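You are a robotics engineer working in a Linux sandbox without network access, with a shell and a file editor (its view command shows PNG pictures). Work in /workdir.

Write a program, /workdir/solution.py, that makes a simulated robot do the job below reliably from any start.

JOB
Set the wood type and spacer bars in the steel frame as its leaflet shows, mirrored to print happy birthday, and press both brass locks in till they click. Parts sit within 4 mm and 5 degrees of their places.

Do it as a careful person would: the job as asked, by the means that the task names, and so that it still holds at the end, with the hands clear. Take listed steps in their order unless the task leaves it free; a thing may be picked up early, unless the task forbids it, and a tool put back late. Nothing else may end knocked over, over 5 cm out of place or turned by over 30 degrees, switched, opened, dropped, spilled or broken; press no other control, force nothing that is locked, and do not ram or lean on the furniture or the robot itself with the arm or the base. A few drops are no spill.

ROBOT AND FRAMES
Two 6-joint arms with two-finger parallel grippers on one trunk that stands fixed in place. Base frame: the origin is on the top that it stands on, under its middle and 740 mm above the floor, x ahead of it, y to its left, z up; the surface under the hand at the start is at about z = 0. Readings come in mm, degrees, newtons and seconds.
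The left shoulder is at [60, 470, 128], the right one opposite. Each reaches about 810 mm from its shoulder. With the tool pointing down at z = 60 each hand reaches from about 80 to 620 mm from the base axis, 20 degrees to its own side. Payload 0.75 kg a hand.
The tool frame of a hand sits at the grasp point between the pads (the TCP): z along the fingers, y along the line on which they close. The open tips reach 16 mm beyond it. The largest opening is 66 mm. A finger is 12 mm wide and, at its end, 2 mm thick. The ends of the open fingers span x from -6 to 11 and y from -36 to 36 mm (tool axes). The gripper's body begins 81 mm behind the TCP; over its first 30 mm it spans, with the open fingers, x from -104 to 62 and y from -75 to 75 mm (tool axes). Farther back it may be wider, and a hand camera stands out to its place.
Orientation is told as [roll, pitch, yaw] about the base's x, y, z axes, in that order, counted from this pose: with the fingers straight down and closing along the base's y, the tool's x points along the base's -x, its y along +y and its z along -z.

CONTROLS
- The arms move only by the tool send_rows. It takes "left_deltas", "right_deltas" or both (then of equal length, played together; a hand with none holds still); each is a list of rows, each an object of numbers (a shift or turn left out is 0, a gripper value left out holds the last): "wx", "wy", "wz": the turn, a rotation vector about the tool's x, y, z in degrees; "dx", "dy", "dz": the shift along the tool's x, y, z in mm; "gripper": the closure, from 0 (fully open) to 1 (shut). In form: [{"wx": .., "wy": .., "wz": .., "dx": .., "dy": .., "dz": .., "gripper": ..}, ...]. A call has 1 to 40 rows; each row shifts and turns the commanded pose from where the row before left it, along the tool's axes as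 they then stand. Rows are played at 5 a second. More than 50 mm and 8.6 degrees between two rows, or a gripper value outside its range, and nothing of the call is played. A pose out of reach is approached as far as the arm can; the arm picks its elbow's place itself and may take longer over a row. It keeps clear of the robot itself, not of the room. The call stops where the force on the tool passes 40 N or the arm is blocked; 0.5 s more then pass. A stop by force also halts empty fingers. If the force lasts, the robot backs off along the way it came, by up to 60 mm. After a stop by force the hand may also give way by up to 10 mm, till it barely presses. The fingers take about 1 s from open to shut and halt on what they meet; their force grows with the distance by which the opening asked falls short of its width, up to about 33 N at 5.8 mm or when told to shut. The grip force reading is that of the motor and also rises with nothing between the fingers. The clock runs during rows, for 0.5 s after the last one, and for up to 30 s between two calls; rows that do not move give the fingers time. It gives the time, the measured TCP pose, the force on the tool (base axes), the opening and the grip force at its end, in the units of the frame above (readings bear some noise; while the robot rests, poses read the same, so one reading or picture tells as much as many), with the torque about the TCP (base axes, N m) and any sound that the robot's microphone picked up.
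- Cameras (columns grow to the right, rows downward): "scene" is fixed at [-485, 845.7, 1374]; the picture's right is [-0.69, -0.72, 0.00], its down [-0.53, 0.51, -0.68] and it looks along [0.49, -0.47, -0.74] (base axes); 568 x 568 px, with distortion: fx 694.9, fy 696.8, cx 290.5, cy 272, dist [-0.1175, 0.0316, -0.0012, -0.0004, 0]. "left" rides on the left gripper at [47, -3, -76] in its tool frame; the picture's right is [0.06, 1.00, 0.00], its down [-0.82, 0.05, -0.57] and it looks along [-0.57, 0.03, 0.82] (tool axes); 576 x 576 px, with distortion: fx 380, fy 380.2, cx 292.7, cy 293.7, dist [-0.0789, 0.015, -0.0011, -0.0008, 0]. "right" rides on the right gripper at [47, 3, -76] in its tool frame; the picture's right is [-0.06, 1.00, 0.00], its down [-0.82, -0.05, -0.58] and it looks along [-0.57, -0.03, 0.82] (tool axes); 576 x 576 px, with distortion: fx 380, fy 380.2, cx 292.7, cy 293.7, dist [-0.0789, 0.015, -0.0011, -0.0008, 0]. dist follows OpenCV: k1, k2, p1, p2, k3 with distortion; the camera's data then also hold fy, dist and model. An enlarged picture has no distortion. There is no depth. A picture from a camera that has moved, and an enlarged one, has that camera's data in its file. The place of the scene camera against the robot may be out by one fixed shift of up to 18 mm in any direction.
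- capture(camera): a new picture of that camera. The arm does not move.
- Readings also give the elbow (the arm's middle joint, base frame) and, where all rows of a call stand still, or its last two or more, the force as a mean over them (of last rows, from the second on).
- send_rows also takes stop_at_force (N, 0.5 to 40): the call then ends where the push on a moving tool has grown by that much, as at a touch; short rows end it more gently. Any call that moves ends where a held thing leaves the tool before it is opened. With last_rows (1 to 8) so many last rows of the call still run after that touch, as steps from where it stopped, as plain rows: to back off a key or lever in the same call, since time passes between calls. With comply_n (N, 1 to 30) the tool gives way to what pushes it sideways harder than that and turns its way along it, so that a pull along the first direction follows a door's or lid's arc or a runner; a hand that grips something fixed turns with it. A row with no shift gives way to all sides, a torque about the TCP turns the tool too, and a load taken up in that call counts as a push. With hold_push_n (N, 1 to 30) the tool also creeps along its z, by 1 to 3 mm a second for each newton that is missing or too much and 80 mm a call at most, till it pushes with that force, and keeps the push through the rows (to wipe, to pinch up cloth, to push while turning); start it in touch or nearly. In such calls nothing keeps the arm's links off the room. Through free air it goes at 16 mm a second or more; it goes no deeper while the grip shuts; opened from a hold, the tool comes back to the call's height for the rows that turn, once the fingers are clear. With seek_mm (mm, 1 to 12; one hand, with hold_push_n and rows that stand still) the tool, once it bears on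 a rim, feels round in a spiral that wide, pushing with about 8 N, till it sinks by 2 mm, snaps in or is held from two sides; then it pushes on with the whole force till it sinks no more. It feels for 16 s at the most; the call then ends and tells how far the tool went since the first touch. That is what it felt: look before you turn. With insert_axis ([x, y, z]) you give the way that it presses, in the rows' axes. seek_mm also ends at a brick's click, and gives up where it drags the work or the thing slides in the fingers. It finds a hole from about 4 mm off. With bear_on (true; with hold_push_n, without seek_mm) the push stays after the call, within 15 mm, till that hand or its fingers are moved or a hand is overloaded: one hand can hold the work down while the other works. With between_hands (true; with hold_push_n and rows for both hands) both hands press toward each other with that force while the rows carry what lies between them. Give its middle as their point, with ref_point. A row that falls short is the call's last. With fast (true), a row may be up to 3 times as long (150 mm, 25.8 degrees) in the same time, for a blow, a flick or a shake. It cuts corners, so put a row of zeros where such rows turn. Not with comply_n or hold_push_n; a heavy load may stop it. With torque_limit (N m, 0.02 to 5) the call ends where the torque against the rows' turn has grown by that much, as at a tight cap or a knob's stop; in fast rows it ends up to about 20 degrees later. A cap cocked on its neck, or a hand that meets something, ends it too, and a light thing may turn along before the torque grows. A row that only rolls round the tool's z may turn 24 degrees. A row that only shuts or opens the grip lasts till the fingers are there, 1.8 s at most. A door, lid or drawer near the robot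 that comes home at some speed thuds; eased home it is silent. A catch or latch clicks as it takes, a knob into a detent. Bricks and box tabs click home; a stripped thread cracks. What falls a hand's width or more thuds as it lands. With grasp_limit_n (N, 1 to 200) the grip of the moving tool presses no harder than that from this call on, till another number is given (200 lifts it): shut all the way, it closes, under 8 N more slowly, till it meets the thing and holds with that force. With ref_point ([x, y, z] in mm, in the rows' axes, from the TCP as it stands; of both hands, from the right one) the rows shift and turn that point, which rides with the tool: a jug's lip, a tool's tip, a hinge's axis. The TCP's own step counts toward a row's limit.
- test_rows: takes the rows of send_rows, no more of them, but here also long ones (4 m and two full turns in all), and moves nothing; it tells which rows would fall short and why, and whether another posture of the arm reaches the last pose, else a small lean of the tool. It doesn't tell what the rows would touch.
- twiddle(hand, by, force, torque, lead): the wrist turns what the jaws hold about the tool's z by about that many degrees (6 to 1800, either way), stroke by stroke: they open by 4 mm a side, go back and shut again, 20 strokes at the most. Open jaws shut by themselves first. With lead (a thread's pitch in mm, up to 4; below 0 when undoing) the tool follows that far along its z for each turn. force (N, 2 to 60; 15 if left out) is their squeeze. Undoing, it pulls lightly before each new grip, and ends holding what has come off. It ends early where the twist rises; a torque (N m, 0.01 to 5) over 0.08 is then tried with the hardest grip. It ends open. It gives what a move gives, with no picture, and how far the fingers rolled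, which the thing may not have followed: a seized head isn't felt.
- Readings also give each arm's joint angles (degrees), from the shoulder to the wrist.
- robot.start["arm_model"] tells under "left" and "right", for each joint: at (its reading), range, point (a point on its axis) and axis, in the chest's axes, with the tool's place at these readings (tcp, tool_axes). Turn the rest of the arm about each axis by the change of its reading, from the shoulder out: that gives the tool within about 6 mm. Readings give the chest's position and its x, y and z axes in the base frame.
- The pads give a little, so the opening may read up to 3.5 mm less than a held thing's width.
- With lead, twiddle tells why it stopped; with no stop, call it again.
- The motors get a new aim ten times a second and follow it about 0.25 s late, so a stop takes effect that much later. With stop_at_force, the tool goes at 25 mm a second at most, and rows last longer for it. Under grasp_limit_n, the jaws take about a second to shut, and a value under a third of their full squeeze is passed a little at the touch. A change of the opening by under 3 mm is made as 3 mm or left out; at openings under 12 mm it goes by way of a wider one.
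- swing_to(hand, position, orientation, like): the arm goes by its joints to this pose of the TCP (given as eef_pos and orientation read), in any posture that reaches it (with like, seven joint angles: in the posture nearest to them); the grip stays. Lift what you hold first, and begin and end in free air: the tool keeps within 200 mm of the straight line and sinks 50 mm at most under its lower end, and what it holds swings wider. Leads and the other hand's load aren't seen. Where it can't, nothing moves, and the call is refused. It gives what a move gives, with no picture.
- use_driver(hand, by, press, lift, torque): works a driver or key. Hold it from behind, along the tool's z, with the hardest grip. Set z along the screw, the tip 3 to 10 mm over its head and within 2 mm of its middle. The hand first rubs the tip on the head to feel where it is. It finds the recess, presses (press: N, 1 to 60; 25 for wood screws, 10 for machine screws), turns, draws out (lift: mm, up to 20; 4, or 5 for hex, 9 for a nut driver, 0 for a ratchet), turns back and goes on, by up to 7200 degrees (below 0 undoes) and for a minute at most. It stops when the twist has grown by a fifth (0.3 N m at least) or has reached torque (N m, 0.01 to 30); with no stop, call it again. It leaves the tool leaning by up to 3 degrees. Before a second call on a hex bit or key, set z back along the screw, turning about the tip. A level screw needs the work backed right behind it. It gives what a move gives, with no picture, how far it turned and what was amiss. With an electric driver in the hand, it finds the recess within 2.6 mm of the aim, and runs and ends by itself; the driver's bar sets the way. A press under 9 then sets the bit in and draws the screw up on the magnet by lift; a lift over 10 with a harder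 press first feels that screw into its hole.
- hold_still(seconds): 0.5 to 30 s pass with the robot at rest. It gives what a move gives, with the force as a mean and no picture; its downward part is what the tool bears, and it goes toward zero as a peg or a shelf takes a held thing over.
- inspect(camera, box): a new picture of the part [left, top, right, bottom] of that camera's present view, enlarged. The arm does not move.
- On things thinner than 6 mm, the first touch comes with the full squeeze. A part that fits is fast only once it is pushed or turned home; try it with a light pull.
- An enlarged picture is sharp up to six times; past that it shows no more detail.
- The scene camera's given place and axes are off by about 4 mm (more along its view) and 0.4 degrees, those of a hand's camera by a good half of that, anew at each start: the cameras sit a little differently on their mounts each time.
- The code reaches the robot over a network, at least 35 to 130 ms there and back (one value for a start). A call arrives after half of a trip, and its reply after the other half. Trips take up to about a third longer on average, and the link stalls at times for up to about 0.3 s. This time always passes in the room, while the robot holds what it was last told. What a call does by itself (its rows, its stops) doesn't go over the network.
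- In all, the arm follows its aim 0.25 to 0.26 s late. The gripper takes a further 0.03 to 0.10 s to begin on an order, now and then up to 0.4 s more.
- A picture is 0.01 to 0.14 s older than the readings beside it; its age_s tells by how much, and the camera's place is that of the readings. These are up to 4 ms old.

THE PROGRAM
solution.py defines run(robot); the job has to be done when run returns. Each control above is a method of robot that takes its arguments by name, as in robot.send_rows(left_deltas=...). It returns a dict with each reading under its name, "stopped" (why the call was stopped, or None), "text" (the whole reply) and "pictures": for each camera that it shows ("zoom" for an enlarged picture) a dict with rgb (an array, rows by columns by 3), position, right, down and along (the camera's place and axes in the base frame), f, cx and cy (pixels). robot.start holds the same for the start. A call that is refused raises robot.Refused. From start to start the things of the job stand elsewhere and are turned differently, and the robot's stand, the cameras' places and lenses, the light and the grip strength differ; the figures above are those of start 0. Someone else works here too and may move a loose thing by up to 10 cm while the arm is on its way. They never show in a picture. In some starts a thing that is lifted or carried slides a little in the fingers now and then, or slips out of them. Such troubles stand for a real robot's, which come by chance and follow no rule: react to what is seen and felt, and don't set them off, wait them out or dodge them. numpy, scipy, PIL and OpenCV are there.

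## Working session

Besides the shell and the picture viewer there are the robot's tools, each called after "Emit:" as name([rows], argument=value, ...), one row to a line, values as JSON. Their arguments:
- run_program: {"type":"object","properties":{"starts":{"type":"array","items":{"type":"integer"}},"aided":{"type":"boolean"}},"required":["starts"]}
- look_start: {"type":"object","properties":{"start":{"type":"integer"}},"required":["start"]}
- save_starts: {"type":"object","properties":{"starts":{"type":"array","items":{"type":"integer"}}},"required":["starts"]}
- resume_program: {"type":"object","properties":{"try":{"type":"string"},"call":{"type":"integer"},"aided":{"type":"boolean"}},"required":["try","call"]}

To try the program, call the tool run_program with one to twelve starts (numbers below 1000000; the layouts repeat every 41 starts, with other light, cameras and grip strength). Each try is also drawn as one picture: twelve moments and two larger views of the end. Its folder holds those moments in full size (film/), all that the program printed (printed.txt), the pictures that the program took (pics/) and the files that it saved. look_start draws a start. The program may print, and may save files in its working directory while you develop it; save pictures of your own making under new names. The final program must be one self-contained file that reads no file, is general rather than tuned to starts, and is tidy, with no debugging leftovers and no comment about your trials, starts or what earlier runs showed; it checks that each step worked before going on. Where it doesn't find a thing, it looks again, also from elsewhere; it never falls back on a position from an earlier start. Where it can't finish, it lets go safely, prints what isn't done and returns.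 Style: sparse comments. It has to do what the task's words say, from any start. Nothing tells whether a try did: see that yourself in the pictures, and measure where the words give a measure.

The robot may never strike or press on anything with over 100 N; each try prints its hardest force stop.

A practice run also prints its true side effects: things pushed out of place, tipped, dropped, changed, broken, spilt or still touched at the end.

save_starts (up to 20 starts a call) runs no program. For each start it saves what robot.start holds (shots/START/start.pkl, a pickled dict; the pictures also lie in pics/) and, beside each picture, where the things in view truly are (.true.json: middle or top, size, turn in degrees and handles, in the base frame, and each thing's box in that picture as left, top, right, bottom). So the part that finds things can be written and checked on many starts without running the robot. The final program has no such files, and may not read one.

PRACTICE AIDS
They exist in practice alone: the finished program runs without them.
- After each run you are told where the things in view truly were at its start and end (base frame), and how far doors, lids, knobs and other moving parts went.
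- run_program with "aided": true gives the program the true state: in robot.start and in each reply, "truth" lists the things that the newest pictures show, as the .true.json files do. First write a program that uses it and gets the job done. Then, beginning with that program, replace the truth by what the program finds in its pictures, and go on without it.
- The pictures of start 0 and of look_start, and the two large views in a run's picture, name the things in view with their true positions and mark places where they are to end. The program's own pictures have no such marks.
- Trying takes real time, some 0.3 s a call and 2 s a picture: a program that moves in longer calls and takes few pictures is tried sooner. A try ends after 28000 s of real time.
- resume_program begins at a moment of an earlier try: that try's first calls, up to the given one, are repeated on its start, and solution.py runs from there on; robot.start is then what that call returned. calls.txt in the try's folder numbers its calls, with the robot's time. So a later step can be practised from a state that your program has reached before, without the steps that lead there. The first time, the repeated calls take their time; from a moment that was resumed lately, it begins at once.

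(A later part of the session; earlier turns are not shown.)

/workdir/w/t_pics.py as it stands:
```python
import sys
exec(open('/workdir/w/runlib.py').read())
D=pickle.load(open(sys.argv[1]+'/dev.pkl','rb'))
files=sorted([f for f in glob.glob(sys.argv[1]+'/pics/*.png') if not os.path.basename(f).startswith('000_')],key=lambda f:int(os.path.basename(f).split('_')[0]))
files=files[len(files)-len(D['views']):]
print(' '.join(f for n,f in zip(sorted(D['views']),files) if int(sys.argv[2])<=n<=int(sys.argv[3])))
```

View /tmp/m.png

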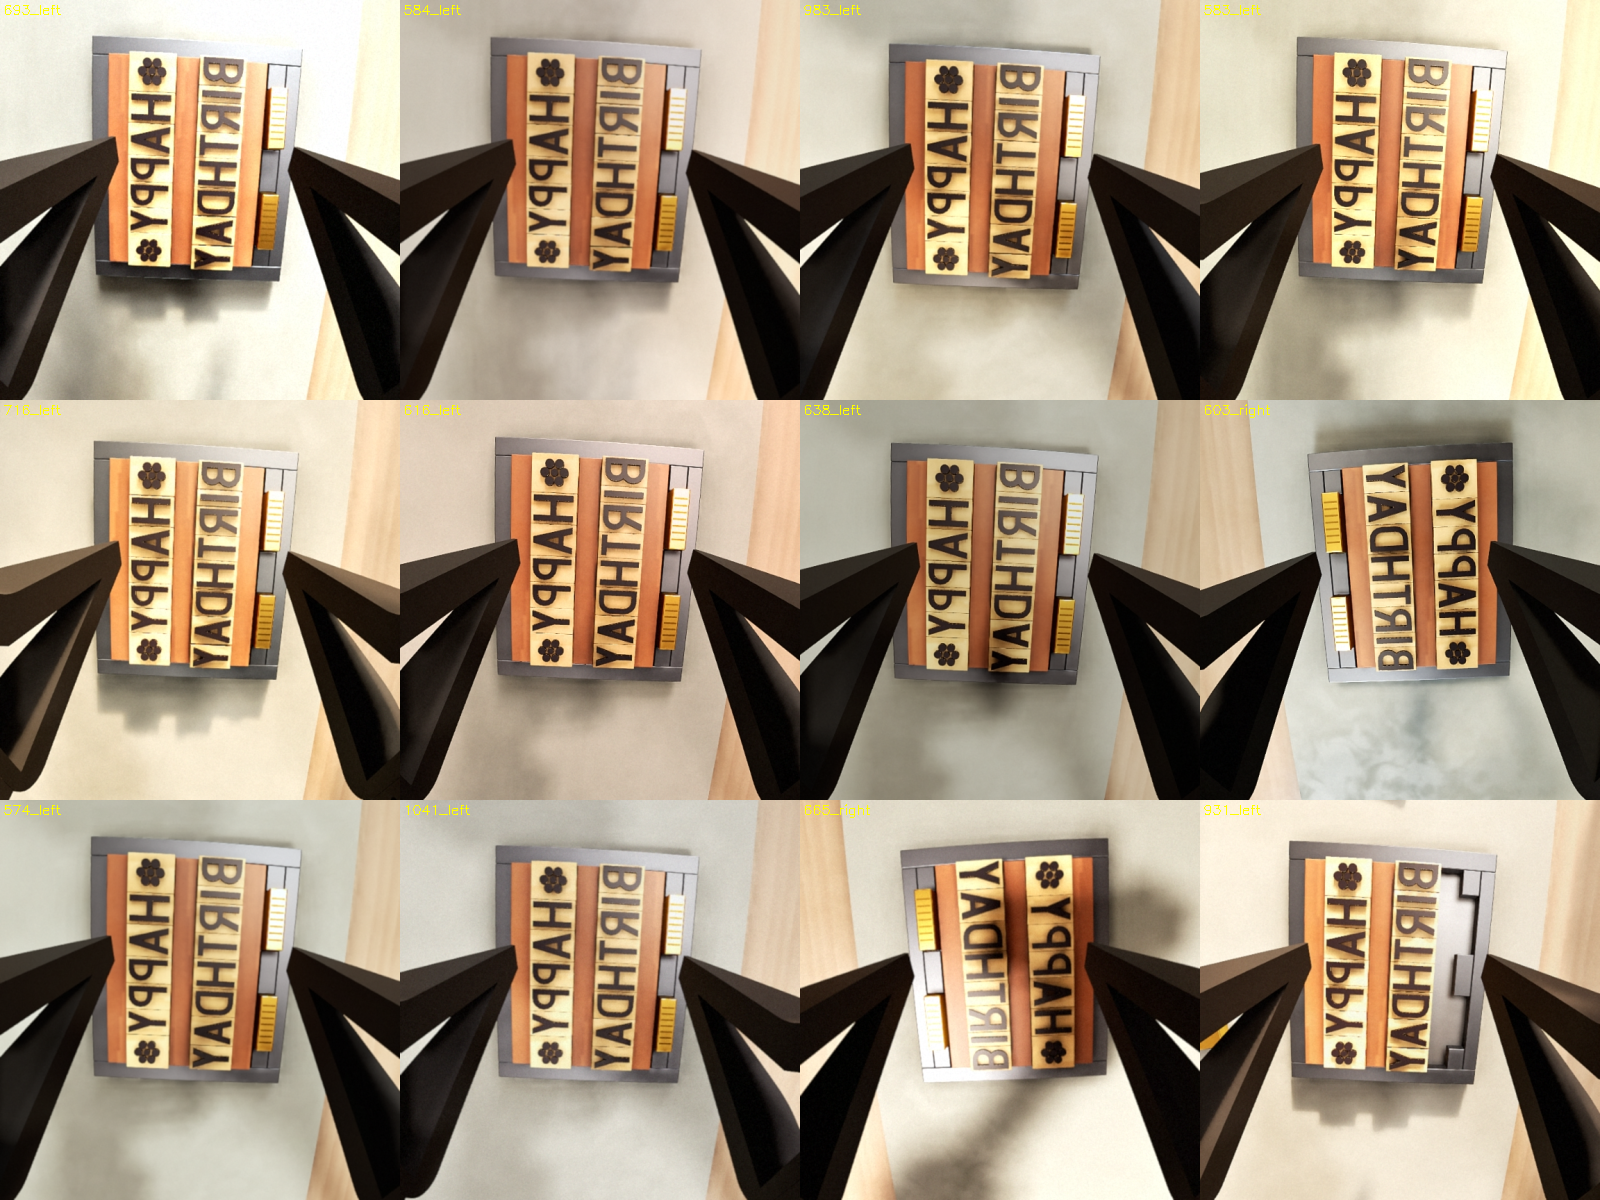

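```bash
cd /workdir/w; cat src/f_fetch.py
```

```text
PADS = 1.1  # by how much the opening reads less than a held part's width


def above(T, height):
    return shift(z=height) @ T


def pad_at(R, point):
    """The tool pose with axes R that has the middle of its pads' ends at a point."""
    return pose(R, point) @ shift(-3.8, 0, -11)


def leaning(side, tilt):
    """Tool axes that close along x and lean to the arm's own side, with the camera looking down."""
    return Rz(90 * side) @ Ry(tilt) @ DOWN


def inset(part, R, height):
    """How far toward +y the pads have to lie so that no finger juts out over the block set before."""
    edges = np.array([(x, 0, 16 - d) for d in range(25) for x in (-1.5 - 0.17 * d, 8.6 + 0.24 * d)])
    P = apply(pad_at(R, (0, 0, height)), edges)
    return max(0, 2 - part.half[1] - P[P[:, 2] < part.half[2] + 0.5, 1].min())


def strain(arm, q, T):
    """How awkward a posture is: twisted, stretched out, or close to the arm's own foot."""
    near = 205 - norm((T[:3, 3] - 100 * T[:3, 2] - arm.shoulder)[:2])
    return abs(q[3]) / 25 + abs(q[5]) / 100 + max(0, 42 - q[2], q[2] - 142) / 2 + max(0, near) / 3 - arm.side * T[1, 3] / 40


def released(part, T):
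    """How a part comes to lie on the slab when it is let go at T."""
    return level(T, SLAB + part.half[2]) if T[2, 2] > 0.75 else T


class Grasp:
    def __init__(self, arm, thing, T, G, opening):
        self.arm, self.thing, self.part, self.G, self.opening, self.rest = arm, thing, thing.part, G, opening, None
        self.T, self.tries = T @ G, 0
        self.widest = 2 * np.abs(self.T[:3, 1] @ thing.T[:3, :3]) @ self.part.half

    @property
    def width(self):
        return 2 * self.part.half[np.abs(self.G[:3, 1]).argmax()]


class Fetcher(Bench):
    """Gets a part into a hand the way it has to be held, setting it down and turning it first where needed."""

    def __init__(self, robot):
        super().__init__(robot)
        self.tried, self.missed = [], []

    def opening_for(self, arm, T, width, obstacles, least, ease=0):
        if arm.reaches(T, ease) is None or arm.reaches(above(T, 60), ease) is None:
            return None
        for gap in (16, 11, 7):
            opening = min(width + gap, 66)
            if all(obstacles.room(above(T, z), opening) > least for z in (0, 14, 35)):
                return opening
        return None

    def direct_grasps(self, thing, place, obstacles, least, ease=0):
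        """Grasps with which a part can be set in its place."""
        part, options = thing.part, []
        for arm, flip, tilt in itertools.product(self.arms, (0, 180)[:1 + part.twofold], (25, 18, 32, 10)):
            R, top = leaning(arm.side, tilt), part.half[2]
            if part.kind == "bar":
                pads = [(abs(y - 36) / 4, (0, arm.side * y, top - 3)) for y in (36, 48, 24)]
            elif part.kind == "lock":
                pads = [(0, (0, 0, top - 3))]
            else:
                pads = [(3 * k + 0.8 * inset(part, R, z), (0, inset(part, R, z), z)) for k, z in enumerate((top - 4.5, top - 2.5))]
            for cost, pad in pads:
                T, G = thing.T @ pose(Rz(flip)), pad_at(R, pad)
                q = arm.reaches(T @ G, ease)
                if q is not None:
                    options.append((cost + abs(tilt - 24) / 4 + strain(arm, q, T @ G) - (arm is self.active), arm, T, G))
        for _, arm, T, G in sorted(options, key=lambda o: o[0]):
            if all(arm.reaches(place @ shift(y=-12 * arm.side, z=z) @ G, 8) is not None for z in (0, 60)):
                opening = self.opening_for(arm, T @ G, 2 * part.half[0], obstacles, least, ease)
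                if opening:
                    yield Grasp(arm, thing, T, G, opening)

    def other_grasps(self, thing, obstacles, flips, least, ease=0):
        """Grasps for moving a part, each with the part's axis that is to point up afterwards."""
        part, k = thing.part, np.abs(thing.T[2, :3]).argmax()
        up, options = EYE[k] * np.sign(thing.T[2, k]), []
        height = np.abs(up) @ part.half
        slides = (0, -25, 25, -50, 50) if part.kind == "bar" else (0,)
        skews = (0,) if flips else (0, 13, -13) if part.kind == "bar" else (0, 20, -20)
        for axis, s in itertools.product(range(3), (-1, 1)):
            if axis == k or part.half[axis] > 26:
                continue
            y = s * EYE[axis]
            x = np.cross(y, -up)
            turns = [(new, tilt) for new, tilts in ((x, (-50, -55, -45)), (-x, (40, 35, 45))) for tilt in tilts if new[2] > up[2]]
            for new, tilt in turns if flips else [(up, t) for t in (0, 15, -15, 30, -30, -45, -55)]:
                for arm, lift, slide, skew in itertools.product(self.arms, (0, 3, 6), slides, skews):
                    pad = up * (max(9.5 - height if flips else height - 6, 0) + lift) + x * slide
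                    if pad @ up > height - (1 if flips else -1):
                        continue
                    T = thing.T @ pose(turn(skew * (x if part.kind == "bar" else up)))
                    G = pad_at(np.column_stack([x, y, -up]) @ Ry(tilt), pad)
                    q = arm.reaches(T @ G, ease)
                    if q is not None:
                        cost = 1.5 * lift + abs(slide) / 5 + abs(skew) / 2 + 2 * (axis > 0) + strain(arm, q, T @ G)
                        options.append((cost + (abs(tilt + 5) - 45 if flips else tilt) ** 2 / 150, arm, T, G, new))
        for _, arm, T, G, new in sorted(options, key=lambda o: o[0]):
            across = np.abs((T @ G)[:3, 1] @ thing.T[:3, :3]) @ part.bulk[1]
            opening = self.opening_for(arm, T @ G, 2 * across, obstacles, least, ease)
            if opening:
                yield Grasp(arm, thing, T, G, opening), new

    def righting_grasps(self, thing, obstacles, least, ease=0):
        """Grasps for turning a lying part face up. A bar on its narrow side is only tipped till it falls over."""
        if thing.part.kind != "bar":
            return self.other_grasps(thing, obstacles, True, least, ease)
        return ((grasp, unit(0.78 * up + EYE[2])) for grasp, up in self.other_grasps(thing, obstacles, False, least, ease)
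                if abs(grasp.G[1, 2]) < 0.1 and apply(grasp.G, (0, 0, 16)) @ up > 0)

    def resting_places(self, grasp, up, obstacles):
        """Free places and turns on the slab where a grasp can leave its part with the given axis up."""
        arm, part, R = grasp.arm, grasp.part, Rotation.align_vectors(EYE[2], up)[0].as_matrix()
        x0, x1, y0, y1 = self.slab
        spots = grid(np.arange(x0 + 35, x1 - 60, 25), np.arange(y0 + 35, y1 - 30, 25), (SLAB + 45,))
        clutter = Obstacles([t.box for t in self.things if t is not grasp.thing] + moved(self.frame, FRAME.solids))
        free = clutter.gaps(spots - (0, 0, 32)).min(0)
        cost = norm(spots[:, :2] - (290, 170 * arm.side), axis=1) / 6 - np.minimum(free, 75)
        used = []
        for spot in spots[np.argsort(cost)]:
            if len(used) < 10 and all(norm(spot - u) > 55 for u in used):
                used.append(spot)
                poses = [pose(Rz(a) @ R, (*spot[:2], SLAB + part.drop(R))) for a in range(0, 360, 15)]
                joints = [(arm.reaches(T @ grasp.G, 3), T) for T in poses]
                for _, T in sorted([(abs(q[3]) + abs(q[5]) / 5, T) for q, T in joints if q is not None], key=lambda c: c[0]):
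                    if clutter.clearance(apply(T, part.rim[0])) > 15 and self.opening_for(arm, T @ grasp.G, grasp.width, obstacles, 0.8):
                        yield T

    def plan(self, thing, place):
        """The next grasp on a thing's way to its place; one that can't set it there has a place to rest it."""
        obstacles = self.obstacles(thing)
        for least in (0.8, -1.5, -5):
            if thing.upright:
                for grasp in self.direct_grasps(thing, place, obstacles, least):
                    if self.allowed(grasp):
                        return grasp
            righting = () if thing.upright else self.righting_grasps(thing, obstacles, least - 0.8)
            for grasps in (righting, self.other_grasps(thing, obstacles, False, least)):
                for grasp, up in itertools.islice(filter(lambda g: self.allowed(g[0]), grasps), 5):
                    for T in itertools.islice(self.resting_places(grasp, up, obstacles), 60):
                        turned = (released(thing.part, pose(Rz(a) @ T[:3, :3], T[:3, 3])) for a in (-6, 6))
                        if all(self.handy(Thing(thing.part, M), place, obstacles) for M in turned):
                            grasp.rest = T
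                            return grasp
        return None

    def handy(self, thing, place, obstacles):
        """Whether a thing is easily taken on from where it lies."""
        if thing.upright:
            grasps = self.direct_grasps(thing, place, obstacles, 3, 7)
        else:
            grasps = (grasp for grasp, _ in self.righting_grasps(thing, obstacles, 0.8, 7))
        return any(not g.arm.cramped(g.arm.joints(g.T)) for g in grasps)

    def allowed(self, grasp):
        """Whether a grasp has not been tried in vain, and keeps clear enough of the robot's own body."""
        arm, T = grasp.arm, grasp.T
        if sum(norm(untwist(inv(old) @ T)) < 14 for old in self.tried) > 1:
            return False
        if not arm.cramped(arm.joints(T)):
            return True
        self.use(arm)
        inward = shift(*5 * unit((arm.shoulder - T[:3, 3]) * (1, 1, 0))) @ T
        return self.route(arm, above(T, 60), 66, [above(T, 30), T, inward, above(inward, 30), above(inward, 60)]) is not None

    def choose(self, name):
        """The thing to go for next: the part itself, or else whatever may turn out to be it."""
        part = PARTS[name]

        def rank(t):
            if t.part is part and (t.upright or part.kind != "block"):
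                return 3 - t.tries + min(t.strength, 1.2) * 1.5 + t.upright / 2 + t.strength / 100
            if t.part.kind == part.kind == "block" and not t.upright:
                return 2.5 - t.tries - abs(t.part.half[1] - part.half[1]) / 100 + (t.score > 85)
            return -9 if t.close else 1.5 - t.tries - t.sure - t.score / 1000

        best = max(self.things, key=rank, default=None)
        return best if best and rank(best) > 0.5 else None

    def inspect(self, thing, grasp):
        """Looks closely at a thing, at a bar so that both its ends show, and returns what lies there now."""
        bar, attempt = thing.part.kind == "bar", thing.tries + sum(norm(p - thing.p) < 30 for p in self.missed)
        if not bar and thing.upright and grasp and grasp.T[2, 2] < -0.7 and grasp.T[2, 0] > -0.1 and not attempt:
            self.travel(grasp.arm, above(grasp.T, 60), 66)
            view = grasp.arm.view()
        else:
            arm, far = grasp.arm if grasp else self.nearest_arm(thing.p), 230 if bar else 160
            toward = EYE[2] + 0.35 * min(attempt, 2) * Rz(130 * attempt)[:, 0]
            if not (thing.upright or bar):
                face = thing.T[:3, 2]
                sides = [toward + 0.75 * s * face for s in (1, -1)]
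                toward = sorted(sides, key=lambda d: next(self.outlooks(arm, thing.p, far, d), (99,))[0] - 4 * d @ face)[attempt % 2]
            view = self.look(arm, thing.p, far, toward)
        if view is None:
            thing.tries += 1
            return None
        found = self.notice(view, thing.p, 150 if bar else 100, thing)
        seen = next((t for t in found if t.overlaps(thing)), None)
        if seen:
            seen.tries, seen.close = thing.tries, True
            if seen.part.kind == "bar" and (seen.whole < 0.9 or seen.strength < 0.7):
                seen.lead = 0
        elif thing in self.things:
            thing.tries += 1
            seen = thing if thing.likely and thing.tries > 1 else None
        else:
            self.missed.append(thing.p)
            self.search_near(thing.p)
        return seen

    def search_near(self, p):
        view = self.look(self.nearest_arm(p), np.array([p[0], p[1], 20.0]), 290)
        if view:
            self.notice(view, p, 200)

    def pick(self, grasp):
        arm, thing = grasp.arm, grasp.thing
        thing.tries, thing.close = thing.tries + 1, False
        self.tried.append(grasp.T)
        if arm is not self.active or norm(untwist(inv(arm.T) @ above(grasp.T, 60)) / (2, 2, 2, 1, 1, 1)) > 12:
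            self.travel(arm, above(grasp.T, 60), grasp.opening)
        arm.settle([above(grasp.T, 45), grasp.opening, above(grasp.T, 17)])
        arm.glide([grasp.T, 0], 6, touching=True)
        if not grasp.width - 4 < arm.opening + PADS < grasp.widest + 4:
            arm.glide([grasp.opening, above(grasp.T, 60)], 12)
            return False
        self.things.remove(thing)
        arm.held = grasp
        arm.glide([above(grasp.T, 60)], 12)
        return True

    def check_grip(self, arm, view):
        """Fits the held part, which may have slid between the pads. Returns its box."""
        part, A = arm.held.part, np.kron(np.eye(2), arm.held.G[:3, :3])
        cov = A @ doubt(3, 0.7, 3, 1.5, 4, 1.5) @ A.T
        pads = moved(view.tool, [span(-4, 12, s * (arm.opening / 2 + 1), s * (arm.opening / 2 + 9), -30, 16) for s in (-1, 1)])
        bare = view.unmasked()

        def worth(fit):
            between = distance(apply(inv(fit.T) @ view.tool, grid((-1.5, 8.6), (0,), (0, 8, 16))), part.bulk).min() < 1
            return fit.quality * between

        fit = track(bare, part, view.tool @ inv(arm.held.G), cov, pads)
        if part.kind == "bar":
            slide = bare.bar_slide(fit.T, held_at=apply(arm.held.G, (3.8, 0, 11))[1])
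            fit = max(fit, track(bare, part, fit.T @ shift(y=slide), cov, pads), key=worth)
        if worth(fit) < 0.62:
            slid = [view.tool @ shift(z=11) @ pose(Ry(a), (x, 0, z - 11)) @ inv(arm.held.G)
                    for x, z, a in grid(range(-8, 9, 4), range(-4, 13, 4), range(-24, 25, 8))]
            fits = [bare.fit(part, T, cov, (8, 5, 3, 2, 1.5, 1), pads) for T in slid]
            fit = max([fit] + [f for f in fits if worth(f) > worth(fit) + 0.1], key=lambda f: (worth(f) > 0, f.match.sum()))
        if worth(fit) > 0.4:
            arm.held.G = inv(fit.T) @ view.tool
        return Thing(part, view.tool @ inv(arm.held.G)).box

    def let_go(self, arm, gap, way=EYE[2]):
        arm.held, clear = None, shift(*24 * way) @ arm.T
        retreat = itertools.takewhile(lambda T: in_range(arm.joints(T), LIMITS), (clear, above(clear, 31)))
        arm.glide([min(arm.opening + gap, 66), *retreat, 66], 8)

    def set_down(self, arm, T):
        grasp = arm.held
        self.travel(arm, above(T @ grasp.G, 40))
        self.check_grip(arm, arm.view())
        arm.settle([above(T @ grasp.G, 12)], 3)
        arm.glide([above(T @ grasp.G, -3)], 4, touching=True)
        thing = Thing(grasp.part, released(grasp.part, T), grasp.thing.score)
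        self.things.append(thing)
        tipped = abs(arm.T[2, 1]) > 0.5
        self.let_go(arm, *(7, -arm.T[:3, 2]) if tipped else (12,))
        return thing

    def put_aside(self, arm):
        """Leaves the held part on the slab, whichever way up is nearest."""
        grasp, obstacles = arm.held, self.obstacles()
        ups = np.vstack([EYE, -EYE])
        for up in sorted(ups, key=lambda up: up @ grasp.G[:3, 2] - 0.2 * up[2] + (np.abs(up) @ grasp.part.half > 20))[:3]:
            for T in self.resting_places(grasp, up, obstacles):
                return self.set_down(arm, T)
        raise Failure(f"there is no place to leave the {grasp.part.name}")

    def fetch(self, name, place):
        """Returns the arm that holds the named part, ready to be set in its place, or None."""
        if self.active.held:
            return self.active
        searches, staged, self.tried = 0, None, self.tried[-6:]
        for _ in range(30):
            thing, staged = staged or self.choose(name), None
            if thing is None:
                searches += 1
                if searches > 2:
                    break
                for arm in self.arms:
                    for view in self.survey_views(arm, searches):
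                        self.notice(view, view.eye, 250)
                continue
            wanted = thing.part.name == name or thing.part.kind == PARTS[name].kind and not thing.upright
            seen = self.inspect(thing, self.plan(thing, place) if wanted else None)
            if seen is None or not (seen.part.name == name or seen.part.kind == PARTS[name].kind and not seen.upright):
                continue
            grasp = self.plan(seen, place) if seen.lead > 6 or seen.tries > 1 else None
            if grasp is None:
                seen.tries += 1
            elif self.pick(grasp):
                if name == "bar" and (grasp.arm.opening + PADS < 16) != (grasp.width < 16):
                    # The grip tells that the bar lay on another side than it seemed to.
                    grasp.G = pose(Ry(90)) @ grasp.G
                    staged = self.put_aside(grasp.arm)
                elif grasp.rest is not None:
                    staged = self.set_down(grasp.arm, grasp.rest)
                else:
                    return grasp.arm
        return None
```

```bash
cd /workdir/w; sed -n 86,200p ../runs/038_start124/log.txt | cut -c1-170; cat ../runs/038_start124/printed.txt | tail -5; python3 t_pics.py ../runs/038_start124 0 54
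```

```text
      [-10.   -1.5  -2.5  -0.    0.    0. ] -> [-5.7 -0.1  0.1 -0.3 -0.   0. ] 
  [197] sight F [331.7  -0.2   9.3  -0.1  -0.1   0.1] None
      meas P False [-7.2  0.1 -0. ] q0.45 
      meas flower True [-5.7  0.6  0.1] q0.73 
  [199] sight F [331.8  -0.4   8.9  -0.    0.1   0.2] None
== step 8 call 199 t 495.9 cpu 75
  [201] inspect bar_@[357, 408, 17] 336/17 -> None
  [205] inspect bar_@[519, 275, 18] 243/65 -> None
  [207] inspect bar_@[357, 408, 17] 336/17 -> bar_@[357, 408, 17] 336/17 whole 1.00
  [211] pick left False open 31.0/15.0 tilt 0 q [ 13.  -3. 121.  -2.  64.  11.] rest [282.9 185.3  20.1]
  [214] inspect H_@[174, -172, 11] 120/19 -> R_@[174, -174, 11] 107/43 whole 1.00
  [217] inspect bar_@[357, 408, 17] 336/17 -> lock_@[326, 402, 29] 40/5 whole 1.00
  [251] inspect bar@[521, 272, 16] 351/105 -> None
  [254] inspect bar_@[411, -369, 17] 221/88 -> I_@[360, -366, 22] 71/28 whole 1.00
  [257] inspect bar@[521, 272, 16] 351/105 -> bar_@[519, 274, 20] 208/0 whole 1.00
  [259] inspect bar_@[519, 274, 20] 208/0 -> bar_@[519, 276, 17] 229/0 whole 1.00
  [263] pick left True open 15.8/15.0 tilt 0 q [25. 27. 78.  0. 76. 37.] rest [282.9 185.3  20.1]
  [270] inspect bar@[283, 185, 16] 229/0 -> I_@[330, 135, 26] 50/20 whole 1.00
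  [272] inspect T@[407, 66, 19] 46/18 -> None
  [277] inspect I_@[449, -368, 22] 52/21 -> None
  [281] inspect bar@[410, -370, 17] 207/15 -> None
  [283] inspect I_@[346, -370, 15] 61/9 -> I_@[345, -365, 15] 46/15 whole 1.00
  [320] inspect bar_@[353, 410, 13] 261/3 -> None
  [322] inspect bar_@[285, 181, 19] 204/81 -> I_@[329, 137, 22] 41/13 whole 1.00
  [326] inspect lock_@[304, 395, 20] 52/12 -> None
  [328] inspect bar_@[360, 408, 13] 351/6 -> None
  [332] inspect bar_@[360, 408, 13] 351/6 -> None
  [338] inspect lock_@[305, 395, 20] 47/14 -> None
  [342] inspect flower_@[504, 392, 23] 56/7 -> None
  [344] inspect bar_@[453, 409, 9] 380/10 -> bar@[454, 410, 7] 273/0 whole 1.00
  [348] inspect bar@[454, 410, 7] 273/0 -> None
  [352] inspect bar_@[455, 408, 8] 256/0 -> None
  [354] inspect bar@[456, 410, 7] 307/73 -> None
  [356] inspect bar@[456, 410, 7] 307/73 -> bar@[456, 410, 7] 307/73 whole 1.00
  [360] pick left False open 36.0/17.0 tilt 0 q [  2.  13. 102.  13.  66.  -5.] rest [257.9 210.3  16.5]
  [364] inspect bar@[456, 410, 7] 307/73 -> None
  [366] inspect bar@[455, 411, 7] 238/7 -> lock_@[533, 383, 19] 44/18 whole 1.00
  [368] sight F [331.9  -0.5   8.8  -0.    0.    0.1] None
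  [368] stray_in bar ('bar@[368, -7, 47] 226/0', array([ 0.2, -0. ,  1. ]), np.float64(0.57))
== step 8 call 368 t 972.2 cpu 242
  [371] sight F [332.3  -0.2   9.3   0.    0.1   0.1] None
  [371] stray_in bar None
Trying again: the stray bar was not caught
== step 8 call 371 t 984.1 cpu 244
  [373] sight F [332.1  -0.3   9.1   0.1   0.1   0.3] None
  [373] stray_in bar None
  [376] sight F [331.9  -0.7   8.7   0.1   0.    0.1] None
  [376] stray_in bar ('bar@[379, -7, 55] 195/0', array([0.5, 0.2, 0.9]), np.float64(0.67))
== step 8 call 376 t 995.7 cpu 248
  [378] sight F [332.1  -0.1   7.9   0.   -0.3   0. ] None
  [378] stray_in bar None
Trying again: the stray bar was not caught
== step 8 call 378 t 1001.2 cpu 249
  [380] sight F [332.   -0.    9.1   0.1   0.1   0.2] None
  [380] stray_in bar None
  [383] sight F [331.7  -1.8   8.3  -0.1   0.1   0.1] None
  [383] stray_in bar None
  [385] sight F [331.8   0.1   9.1   0.1   0.2   0.2] None
      meas flower True [-5.6  0.4 -0.2] q0.70 
== step 8 call 385 t 1019.4 cpu 255
  [390] inspect lock_@[300, 393, 20] 63/14 -> None
  [392] inspect bar@[422, 410, 12] 375/8 -> bar@[447, 412, 12] 221/0 whole 1.00
  [394] inspect bar@[447, 412, 12] 221/0 -> bar@[440, 414, 13] 237/0 whole 0.91
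  [398] inspect bar@[440, 414, 13] 237/0 -> None
  [400] inspect bar_@[452, 412, 14] 234/4 -> bar_@[438, 413, 14] 253/0 whole 0.88
  [404] inspect bar_@[438, 413, 14] 253/0 -> None
  [408] inspect bar@[453, 413, 13] 222/24 -> None
  [412] inspect bar@[453, 412, 13] 225/41 -> None
  [416] inspect lock_@[305, 395, 20] 44/4 -> None
  [420] inspect flower_@[511, 392, 23] 58/18 -> None
  [422] inspect bar_@[459, 410, 13] 366/7 -> bar@[443, 410, 12] 281/0 whole 0.88
  [426] inspect bar@[443, 410, 12] 281/0 -> None
  [430] inspect bar@[454, 411, 8] 207/42 -> None
  [434] inspect flower_@[511, 393, 23] 48/19 -> None
  [436] inspect bar_@[457, 410, 8] 302/14 -> None
  [438] inspect bar_@[457, 410, 8] 302/14 -> bar_@[457, 410, 8] 302/14 whole 1.00
  [442] pick left False open 31.0/15.0 tilt 0 q [10. 14. 99. -2. 68.  9.] rest [257.9 210.3  20.1]
  [444] inspect bar_@[457, 410, 8] 302/14 -> bar@[474, 420, 12] 242/0 whole 0.80
  [448] pick left False open 28.0/17.0 tilt 25 q [  7.  43.  55.   0. 108.   6.] 
  [482] inspect bar@[454, 410, 12] 364/28 -> None
  [484] inspect bar_@[284, 183, 19] 381/152 -> None
  [486] inspect bar@[454, 410, 12] 364/28 -> bar@[454, 410, 12] 364/28 whole 0.66
  [490] pick left False open 33.0/17.0 tilt 9 q [  13.    1.  118.   -6.   54. -166.] 
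  [492] inspect bar_@[284, 183, 19] 381/152 -> bar_@[284, 183, 19] 381/152 whole 1.00
  [496] pick left True open 15.8/15.0 tilt -0 q [ 52.   7. 108.  -1.  66.   6.] rest [282.9 185.3  20.1]
  [503] inspect bar@[283, 185, 16] 381/0 -> None
  [505] inspect bar@[283, 185, 16] 381/0 -> bar_@[284, 183, 18] 301/0 whole 1.00
  [507] inspect bar_@[284, 183, 18] 301/0 -> bar_@[284, 183, 18] 301/0 whole 1.00
  [511] pick left True open 16.0/15.0 tilt 0 q [ 52.   7. 108.   1.  66.   4.] rest [282.9 185.3  20.1]
  [518] inspect bar@[283, 185, 16] 301/0 -> None
  [520] inspect bar@[283, 185, 16] 301/0 -> bar_@[286, 183, 17] 315/126 whole 1.00
  [524] pick left True open 16.0/15.0 tilt 0 q [ 52.   3. 113.   0.  65.   5.] rest [282.9 185.3  20.1]
  [531] inspect bar@[283, 185, 16] 315/0 -> None
  [533] inspect bar@[283, 185, 16] 315/0 -> bar@[283, 185, 16] 315/0 whole 1.00
  [537] pick left True open 15.8/17.0 tilt 25 q [51. 30. 77.  1. 99.  4.] 
  [539] sight F [331.4  -0.5   9.   -0.   -0.2   0.1] G [-0.6  1.1  0.3] pad [ 0.4 33.4  5.7]
      [-21.2   4.   10.    5.   -0.   -0. ] -> [-21.7   3.6  12.7   4.7   0.1   0.1] 
      [-21.2  -4.    9.5   5.   -0.   -0. ] -> [-19.1  -0.9  10.3   5.3  -0.1   0.2] 
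      [-21.2  -2.   -2.   -0.    0.    0. ] -> [-18.3  -0.4   1.2  -0.3  -0.1   0.1] 
== step 9 call 544 t 1455.9 cpu 378
  [546] sight F [331.1  -0.3   8.9   0.    0.1  -0. ] None
      meas bar True [-18.8  -0.3  -0.5] q0.88 slide 1.0
  [548] sight F [332.    0.2   8.8   0.   -0.2   0.4] None
      [-9.  59.8 15.6] -> [-7.2 58.1 21.8] [-1.7, 1.0, 5.6]
      [ -9.  -60.2  15.6] -> [ -6.9 -62.5  21.7] [-0.1, 2.3, 5.3]
  [553] stroke 2 left [18.7 18.7]
== step 9 call 553 t 1480.3 cpu 379
  [555] sight F [332.2   0.2   8.9   0.   -0.    0.1] None
      [ 3.3 -0.4 10.6] -> [-4.1 -2.2  9.3] [-3.5, 2.2, -0.9]
  [558] stroke 1 left [6.3]
  [560] sight F [332.2  -0.5   9.   -0.1   0.1   0.1] None
      meas bar True [-0.2 -0.4 -0.1] q0.78 slide 0.5
  [564] inspect B@[290, -257, 18] 181/72 -> B@[291, -255, 19] 221/88 whole 1.00
  [568] pick right True open 32.8/34.0 tilt 18 q [ 42. -14. 134.   2.  44. 166.] 
  [570] sight F [330.6   0.4   8.   -0.   -0.1   0.1] G [-0.  -5.3 -0.3] pad [ 0.  -0.1  3.5]
Trying again: the stray bar was not caught
Trying again: the stray bar was not caught
== step 17 call 754 t 1975.5 cpu 421
FAILED t 2236.3 ['the bar is not set', 'the lock is not set', 'the lock is not set', 'a lock has not clicked', 'a lock has not clicked']
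../runs/038_start124/pics/004_left.png ../runs/038_start124/pics/006_left.png ../runs/038_start124/pics/009_left.png ../runs/038_start124/pics/011_left.png ../runs/038_start124/pics/014_left.png ../runs/038_start124/pics/018_right.png ../runs/038_start124/pics/020_right.png ../runs/038_start124/pics/023_right.png ../runs/038_start124/pics/025_right.png ../runs/038_start124/pics/028_right.png ../runs/038_start124/pics/031_right.png ../runs/038_start124/pics/033_right.png ../runs/038_start124/pics/036_right.png ../runs/038_start124/pics/039_right.png ../runs/038_start124/pics/043_right.png ../runs/038_start124/pics/046_right.png ../runs/038_start124/pics/050_left.png ../runs/038_start124/pics/053_left.png ../runs/038_start124/pics/055_left.png ../runs/038_start124/pics/059_left.png ../runs/038_start124/pics/062_left.png ../runs/038_start124/pics/066_left.png
```

```bash
cd /workdir/w; cat src/c_wfind.py
```

```text
RESTS = dict(up=EYE, side=Rx(90), other_side=Rx(-90), end=Ry(90), other_end=Ry(-90), down=Rx(180))
YAWS = np.array([pose(Rz(a)) for a in range(0, 360, 12)])


class Thing:
    def __init__(self, part, T, score=0.0, slot=None):
        self.part, self.T, self.score, self.slot = part, T, score, slot
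        self.lead, self.quality, self.whole, self.close, self.tries, self.slide = 0.0, 0.0, 1.0, False, 0, 0.0

    @property
    def p(self):
        return self.T[:3, 3]

    @property
    def box(self):
        return self.T @ self.part.bulk[0], self.part.bulk[1]

    @property
    def upright(self):
        return self.T[2, 2] > 0.75

    @property
    def strength(self):
        return self.score / dict(block=125, lock=170, bar=450)[self.part.kind]

    @property
    def likely(self):
        return self.strength > 0.64

    @property
    def sure(self):
        return self.strength > 1 and self.lead > 20 and self.whole > 0.9

    def overlaps(self, other):
        mine, its = (apply(t.T, 0.5 * t.part.rim[0] * (1, 1.8 if t.part.kind == "bar" else 1, 1)) for t in (self, other))
        rise = (other.p - self.p) * EYE[2]
        return min(distance(mine + rise, other.box).min(), distance(its - rise, self.box).min()) < 0

    def like(self, other):
        """Whether the two would be handled alike."""
        same_way = angle(self.T[:3, 2], other.T[:3, 2]) < 40 or self.part.kind == "bar"
        if not (self.upright or other.upright):
            return same_way and self.part.kind == other.part.kind
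        turned = self.T[:3, 0] @ other.T[:3, 0]
        return same_way and self.part is other.part and (abs(turned) if self.part.twofold else turned) > 0.8


def step(x, low, high):
    return np.clip((x - low) / (high - low), 0, 1)


class Finder(Plan):
    """Finds parts in a view by trying their edges, ink and colours at all likely poses."""

    def __init__(self, view, centre, reach, rests_at):
        super().__init__(view, centre, SLAB + 14, reach, 1.0)
        self.rests_at = rests_at
        L = cv2.GaussianBlur(np.log(self.warp(view.rgb).astype(np.float32) + 10), (0, 0), 0.8)
        red, yellow = L[..., 0] - L[..., 1], 2.2 * L[..., 1] - L[..., 2] - 1.2 * L[..., 0]
        usual = np.median(yellow[self.free > 0]) if self.free.any() else 0.0
        yellow = yellow - usual
        grey = L[..., :2].mean(2)
        dark = np.tanh(cv2.morphologyEx(grey, cv2.MORPH_BLACKHAT, np.ones((11, 11), np.uint8)) / 0.3)
        brass = step(yellow, 0.3, 0.55)
        glare, bright = step(L[..., 1], 5.45, 5.53), step(L[..., 0], 5.5, 5.56)
        ruddy = cv2.morphologyEx((red - 0.8 * yellow) * self.free, cv2.MORPH_TOPHAT, np.ones((35, 35), np.uint8))
        self.orange = step(ruddy, 0.1, 0.22) * step(L[..., 0], 4.2, 4.6) * step(0.1 * bright - yellow, -0.06, 0) * self.free
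        dull = 1 - step(L[..., 0], 3.6, 4.3)
        wood = 0.6 * np.maximum(step(yellow, 0, 0.12), 0.4 * glare) - 0.2 - 0.8 * dark - dull
        colours = [wood - brass - self.orange, 2 * dark - 0.7, 1.2 * brass + 0.4 * glare * (1 - brass) - 0.4 - dull,
                   1.2 * self.orange - 0.6, wood + 0.3 * (self.orange - brass)]
        busy = [cv2.blur(cv2.blur(np.maximum(m - 0.25, 0), (37, 37)), (21, 21)) for m in self.maps]
        self.busy = np.max([np.sqrt(np.abs(busy[k] * busy[k + 4])) for k in range(4)], 0) * self.free
        self.maps = (np.array([m - 0.3 for m in self.maps] + colours) * self.free).astype(np.float32)

    def probes(self, part, T):
        """For poses T of a part: where to look in which map, and with what weight."""
        R, p = T[:, :3, :3].transpose(0, 2, 1), T[:, None, :3, 3]
        eye = (self.view.eye - p) @ T[:, :3, :3]
        P, D = part.rim
        seen = ((np.abs(P) > part.half - 0.01) & (np.sign(P) * eye > np.abs(P))).any(2)
        uv, k = self.edges(P @ R + p, D @ R)
        length = np.sqrt(1 - (unit(eye - P) * D).sum(2) ** 2) * 8 * part.half.sum() / len(P)
        S = part.spots
        area = np.maximum((unit(eye - S[:, :3]) * S[:, 3:6]).sum(2), 0) * S[:, 6] * 0.2
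        kind = np.where((S[:, 7] == WOOD) & ((S[:, 3:6] @ R)[..., 2] < 0.6), SHADED_WOOD, S[:, 7].astype(int))
        return np.hstack([uv, self.flat(S[:, :3] @ R + p)]), np.hstack([k, kind]), np.hstack([seen * length, area])

    def scan(self, part, T, reach, stride):
        """The best level shift of each pose, with its score."""
        uv, k, w = self.probes(part, T)
        order = np.argsort(w == 0, axis=1, kind="stable")[:, :(w > 0).sum(1).max()]
        pick = np.arange(len(T))[:, None], order
        uv, k, w = np.round(uv[pick]).astype(int) - reach, k[pick], w[pick].astype(np.float32)
        w *= ((uv >= 0) & (uv < self.size - 2 * reach)).all(2)
        uv = np.clip(uv, 0, self.size - 2 * reach - 1)
        windows = sliding_window_view(self.maps, (2 * reach + 1,) * 2, (1, 2))[..., ::stride, ::stride]
        n = windows.shape[-1]
        score = (w[:, None] @ windows[k, uv[..., 1], uv[..., 0]].reshape(*k.shape, -1))[:, 0]
        best, T = score.argmax(1), T.copy()
        T[:, :2, 3] += np.column_stack([best % n, best // n]) * stride - reach
        return score.max(1), T

    def likeness(self, part, T):
        """How well a part's face shows its letter or its ribs."""
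        facing = unit(self.view.eye - apply(T, (0, 0, part.half[2]))) @ T[:3, 2]
        if part.kind == "bar" or facing < 0.2:
            return 0
        if part.kind == "block":
            (match,), (seen,) = self.view.letter_match(part, T[None])
            return 150 * facing * seen * (match - 0.6) * (seen >= 0.3)
        u = np.arange(-17.5, 17.5, 0.5)
        P = apply(T, grid((-2.5, 0, 2.5), u, part.half[2:]))
        seen = self.view.sees(P).mean()
        line = sample(self.view.log, self.view.project(P)[None])[0, :, 1].reshape(3, -1).mean(0)
        line = line - np.polyval(np.polyfit(u, line, 3), u)
        ribs = abs(line @ np.exp(2j * np.pi * u / 5)) / len(u) / (line.std() + 0.02)
        return 200 * min(2 * facing, 1) * seen * (ribs - 0.22) * (seen >= 0.3)

    def settle(self, part, T, others, loose):
        """Fits a part to the edges and scores it."""
        A = np.kron(np.eye(2), T[:3, :3].T)
        cov = A @ doubt(3, 3, 1.5 + loose / 3, loose, loose, 5) @ A.T
        k = self.view.f / norm(self.view.eye - T[:3, 3])
        fit = self.view.fit(part, T, cov, (1.5 * k, k, max(1, 0.6 * k), max(0.8, 0.4 * k)), others)
        uv, k, w = self.probes(part, fit.T[None])
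        colour = [sample(self.maps[c], uv[:, k[0] == c])[0] @ w[0, k[0] == c] for c in set(k[0]) if c >= WOOD]
        body = fit.seen[:part.body].sum()
        edges = (fit.match[:body] - 0.35).sum() * 8 * part.half.sum() / part.body + (fit.match[body:] - 0.35).sum()
        off = untwist(inv(T) @ fit.T)
        thing = Thing(part, fit.T, edges + sum(colour) + self.likeness(part, fit.T) - off @ inv(cov) @ off)
        thing.quality = fit.quality
        thing.whole = self.view.sees(apply(fit.T, part.P[:part.body])).mean()
        return thing

    def identify(self, uv, any_rest=False, others=()):
        """The best explanation of what lies near a point of the plan."""
        xy = self.origin + uv
        tries = []
        for lean, ground, loose in self.rests_at(xy):
            for part in PARTS.values():
                if part.kind == "bar":
                    continue
                rests = ["up"]
                if part.kind == "lock":
                    rests += ["end", "side"] if any_rest else ["end"]
                elif part.name in ("I", "H", "flower") and loose < 2:
                    rests += ["side", "end", "down"] if any_rest else ["side"]
                elif any_rest and loose < 2:
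                    rests += ["side", "other_side"]
                T = np.vstack([shift(*xy, ground + part.drop(RESTS[rest])) @ pose(lean)
                               @ YAWS[:15 if part.twofold and rest in ("up", "down") or part.kind == "lock" else 30] @ pose(RESTS[rest])
                               for rest in rests])
                score, T = self.scan(part, T, 14, 2)
                tries += [(score[i], part, T[i], loose) for i in np.argsort(-score)[:4]]
        tries.sort(key=lambda t: -t[0])
        if tries[0][0] < 25:
            return None
        closer = []
        for _, part, T, loose in tries[:24]:
            turns = np.array([pose(Rz(a) @ T[:3, :3], T[:3, 3]) for a in (-6, -3, 0, 3, 6)])
            score, turns = self.scan(part, turns, 3, 1)
            closer.append((score.max(), part, turns[score.argmax()], loose))
        closer.sort(key=lambda t: -t[0])
        things = [self.settle(part, T, others, loose) for _, part, T, loose in closer[:7]]
        return self.best(things + [self.turned_over(t) for t in things if t.part.kind == "lock"])

    def turned_over(self, thing):
        other = copy.copy(thing)
        other.T = thing.T @ pose(Ry(180))
        other.score += self.likeness(thing.part, other.T) - self.likeness(thing.part, thing.T)
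        return other

    @staticmethod
    def best(things):
        best = max(things, key=lambda t: t.score)
        best.lead = best.score - max([t.score for t in things if not best.like(t)] + [0.6 * best.score])
        return best

    def bars(self):
        bar, out = PARTS["bar"], []
        n, labels = cv2.connectedComponents(cv2.morphologyEx((self.orange > 0.5).astype(np.uint8), cv2.MORPH_OPEN, np.ones((5, 5))))
        for label in range(1, n):
            uv = np.argwhere(labels == label)[:, ::-1]
            if len(uv) < 700:
                continue
            axis = np.linalg.eigh(np.cov(uv.T))[1][:, 1]
            mid = self.origin + uv.mean(0)
            if any(distance(np.r_[mid, t.p[2]], t.box) < 5 for t in out):
                continue
            yaw, rests, tries = np.degrees(np.arctan2(-axis[0], axis[1])), self.rests_at(mid), []
            rests += [(EYE, SLAB / 2, 3.0) for _, ground, _ in rests if ground == 0]
            for (lean, ground, loose), rest in itertools.product(rests, (EYE, Ry(90))):
                incline = abs(lean[2] @ Rz(yaw)[:, 1])
                lean = turn(untwist(pose(lean))[3:] * 0.085 / max(incline, 0.085))
                T = [pose(lean @ Rz(yaw + a) @ rest, (*mid, ground + bar.drop(rest))) @ shift(y=s)
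                     for a in (-6, -3, 0, 3, 6) for s in range(-66, 67, 12)]
                score, T = self.scan(bar, np.array(T), 6, 2)
                if score.max() > 40:
                    tries.append(self.settle(bar, T[score.argmax()], (), loose))
            out += [self.best(tries)] if tries else []
        return [t for t in out if t.score > 200 and t.quality > 0.4]

    def fallen(self, part, uv, drop):
        """The best pose of a part that came to rest anyhow near a point of the plan; drop sets poses down on the ground."""
        if part.kind == "bar":
            T = [pose(Rz(a) @ Rx(b) @ Ry(c)) @ shift(y=d) for a, b, c, d in grid(range(0, 180, 4), (-7, 0, 7), (-25, 0, 25), range(-72, 73, 24))]
        else:
            leans = [EYE] + [turn(a * Rz(d)[:, 0]) for a in (20, 38) for d in range(0, 360, 45)]
            T = [pose(lean @ Rz(a) @ rest) for lean in leans for a in range(0, 360, 15) for rest in RESTS.values()]
        T = shift(*self.origin + uv, self.z) @ np.array(T)
        nods = np.array([pose(turn(a)) for a in np.vstack([[0, 0, 0], EYE, -EYE]) * (2.5 if part.kind == "bar" else 7)])
        for reach, stride, keep in ((14, 2, 60), (4, 1, 30), (3, 1, 12)):
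            score, T = map(np.concatenate, zip(*[self.scan(part, drop(T[i:i + 200]), reach, stride) for i in range(0, len(T), 200)]))
            best = T[np.argsort(-score - 8 * (np.abs(T[:, 2, :3]).max(1) > 0.997))[:keep]]
            T = (best[:, None] @ nods).reshape(-1, 4, 4)
        return max((self.settle(part, T, (), 4.0) for T in drop(best)), key=lambda t: t.score)

    def confirm(self, thing, others=()):
        """A known thing, fitted anew."""
        T = np.array([pose(Rz(a) @ thing.T[:3, :3], thing.p) for a in (-3, 0, 3)])
        score, T = self.scan(thing.part, T, 6, 1)
        return self.settle(thing.part, T[score.argmax()], others, 1.5)

    def outline(self, box):
        hull = cv2.convexHull(np.round(self.flat(corners(box))).astype(np.int32))
        return cv2.fillConvexPoly(np.zeros((self.size,) * 2, np.uint8), hull, 1)

    def erase(self, thing):
        mask = self.outline(thing.box)
        self.maps[:, cv2.erode(mask, np.ones((5, 5))) > 0] = -0.1
        self.busy[cv2.dilate(mask, np.ones((17, 17))) > 0] = 0

    def everything(self, any_rest=False, seeds=()):
        found = self.bars()
        for thing in found:
            self.erase(thing)
        seeds = [np.round(p[:2] - self.origin).astype(int) for p in seeds]
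        while seeds or self.busy.max() > 0.022:
            uv = seeds.pop() if seeds else np.array(np.unravel_index(self.busy.argmax(), self.busy.shape)[::-1])
            thing = self.identify(uv, any_rest)
            cv2.circle(self.busy, uv.tolist(), 18, 0, -1)
            if thing and thing.score > 25 and not thing.sure and np.abs(thing.p[:2] - self.origin - uv).max() > 10:
                again = self.identify(np.round(thing.p[:2] - self.origin), any_rest)
                thing = again if again and again.score > thing.score else thing
            if thing and thing.score > 40:
                found.append(thing)
                self.erase(thing)
        return found
```

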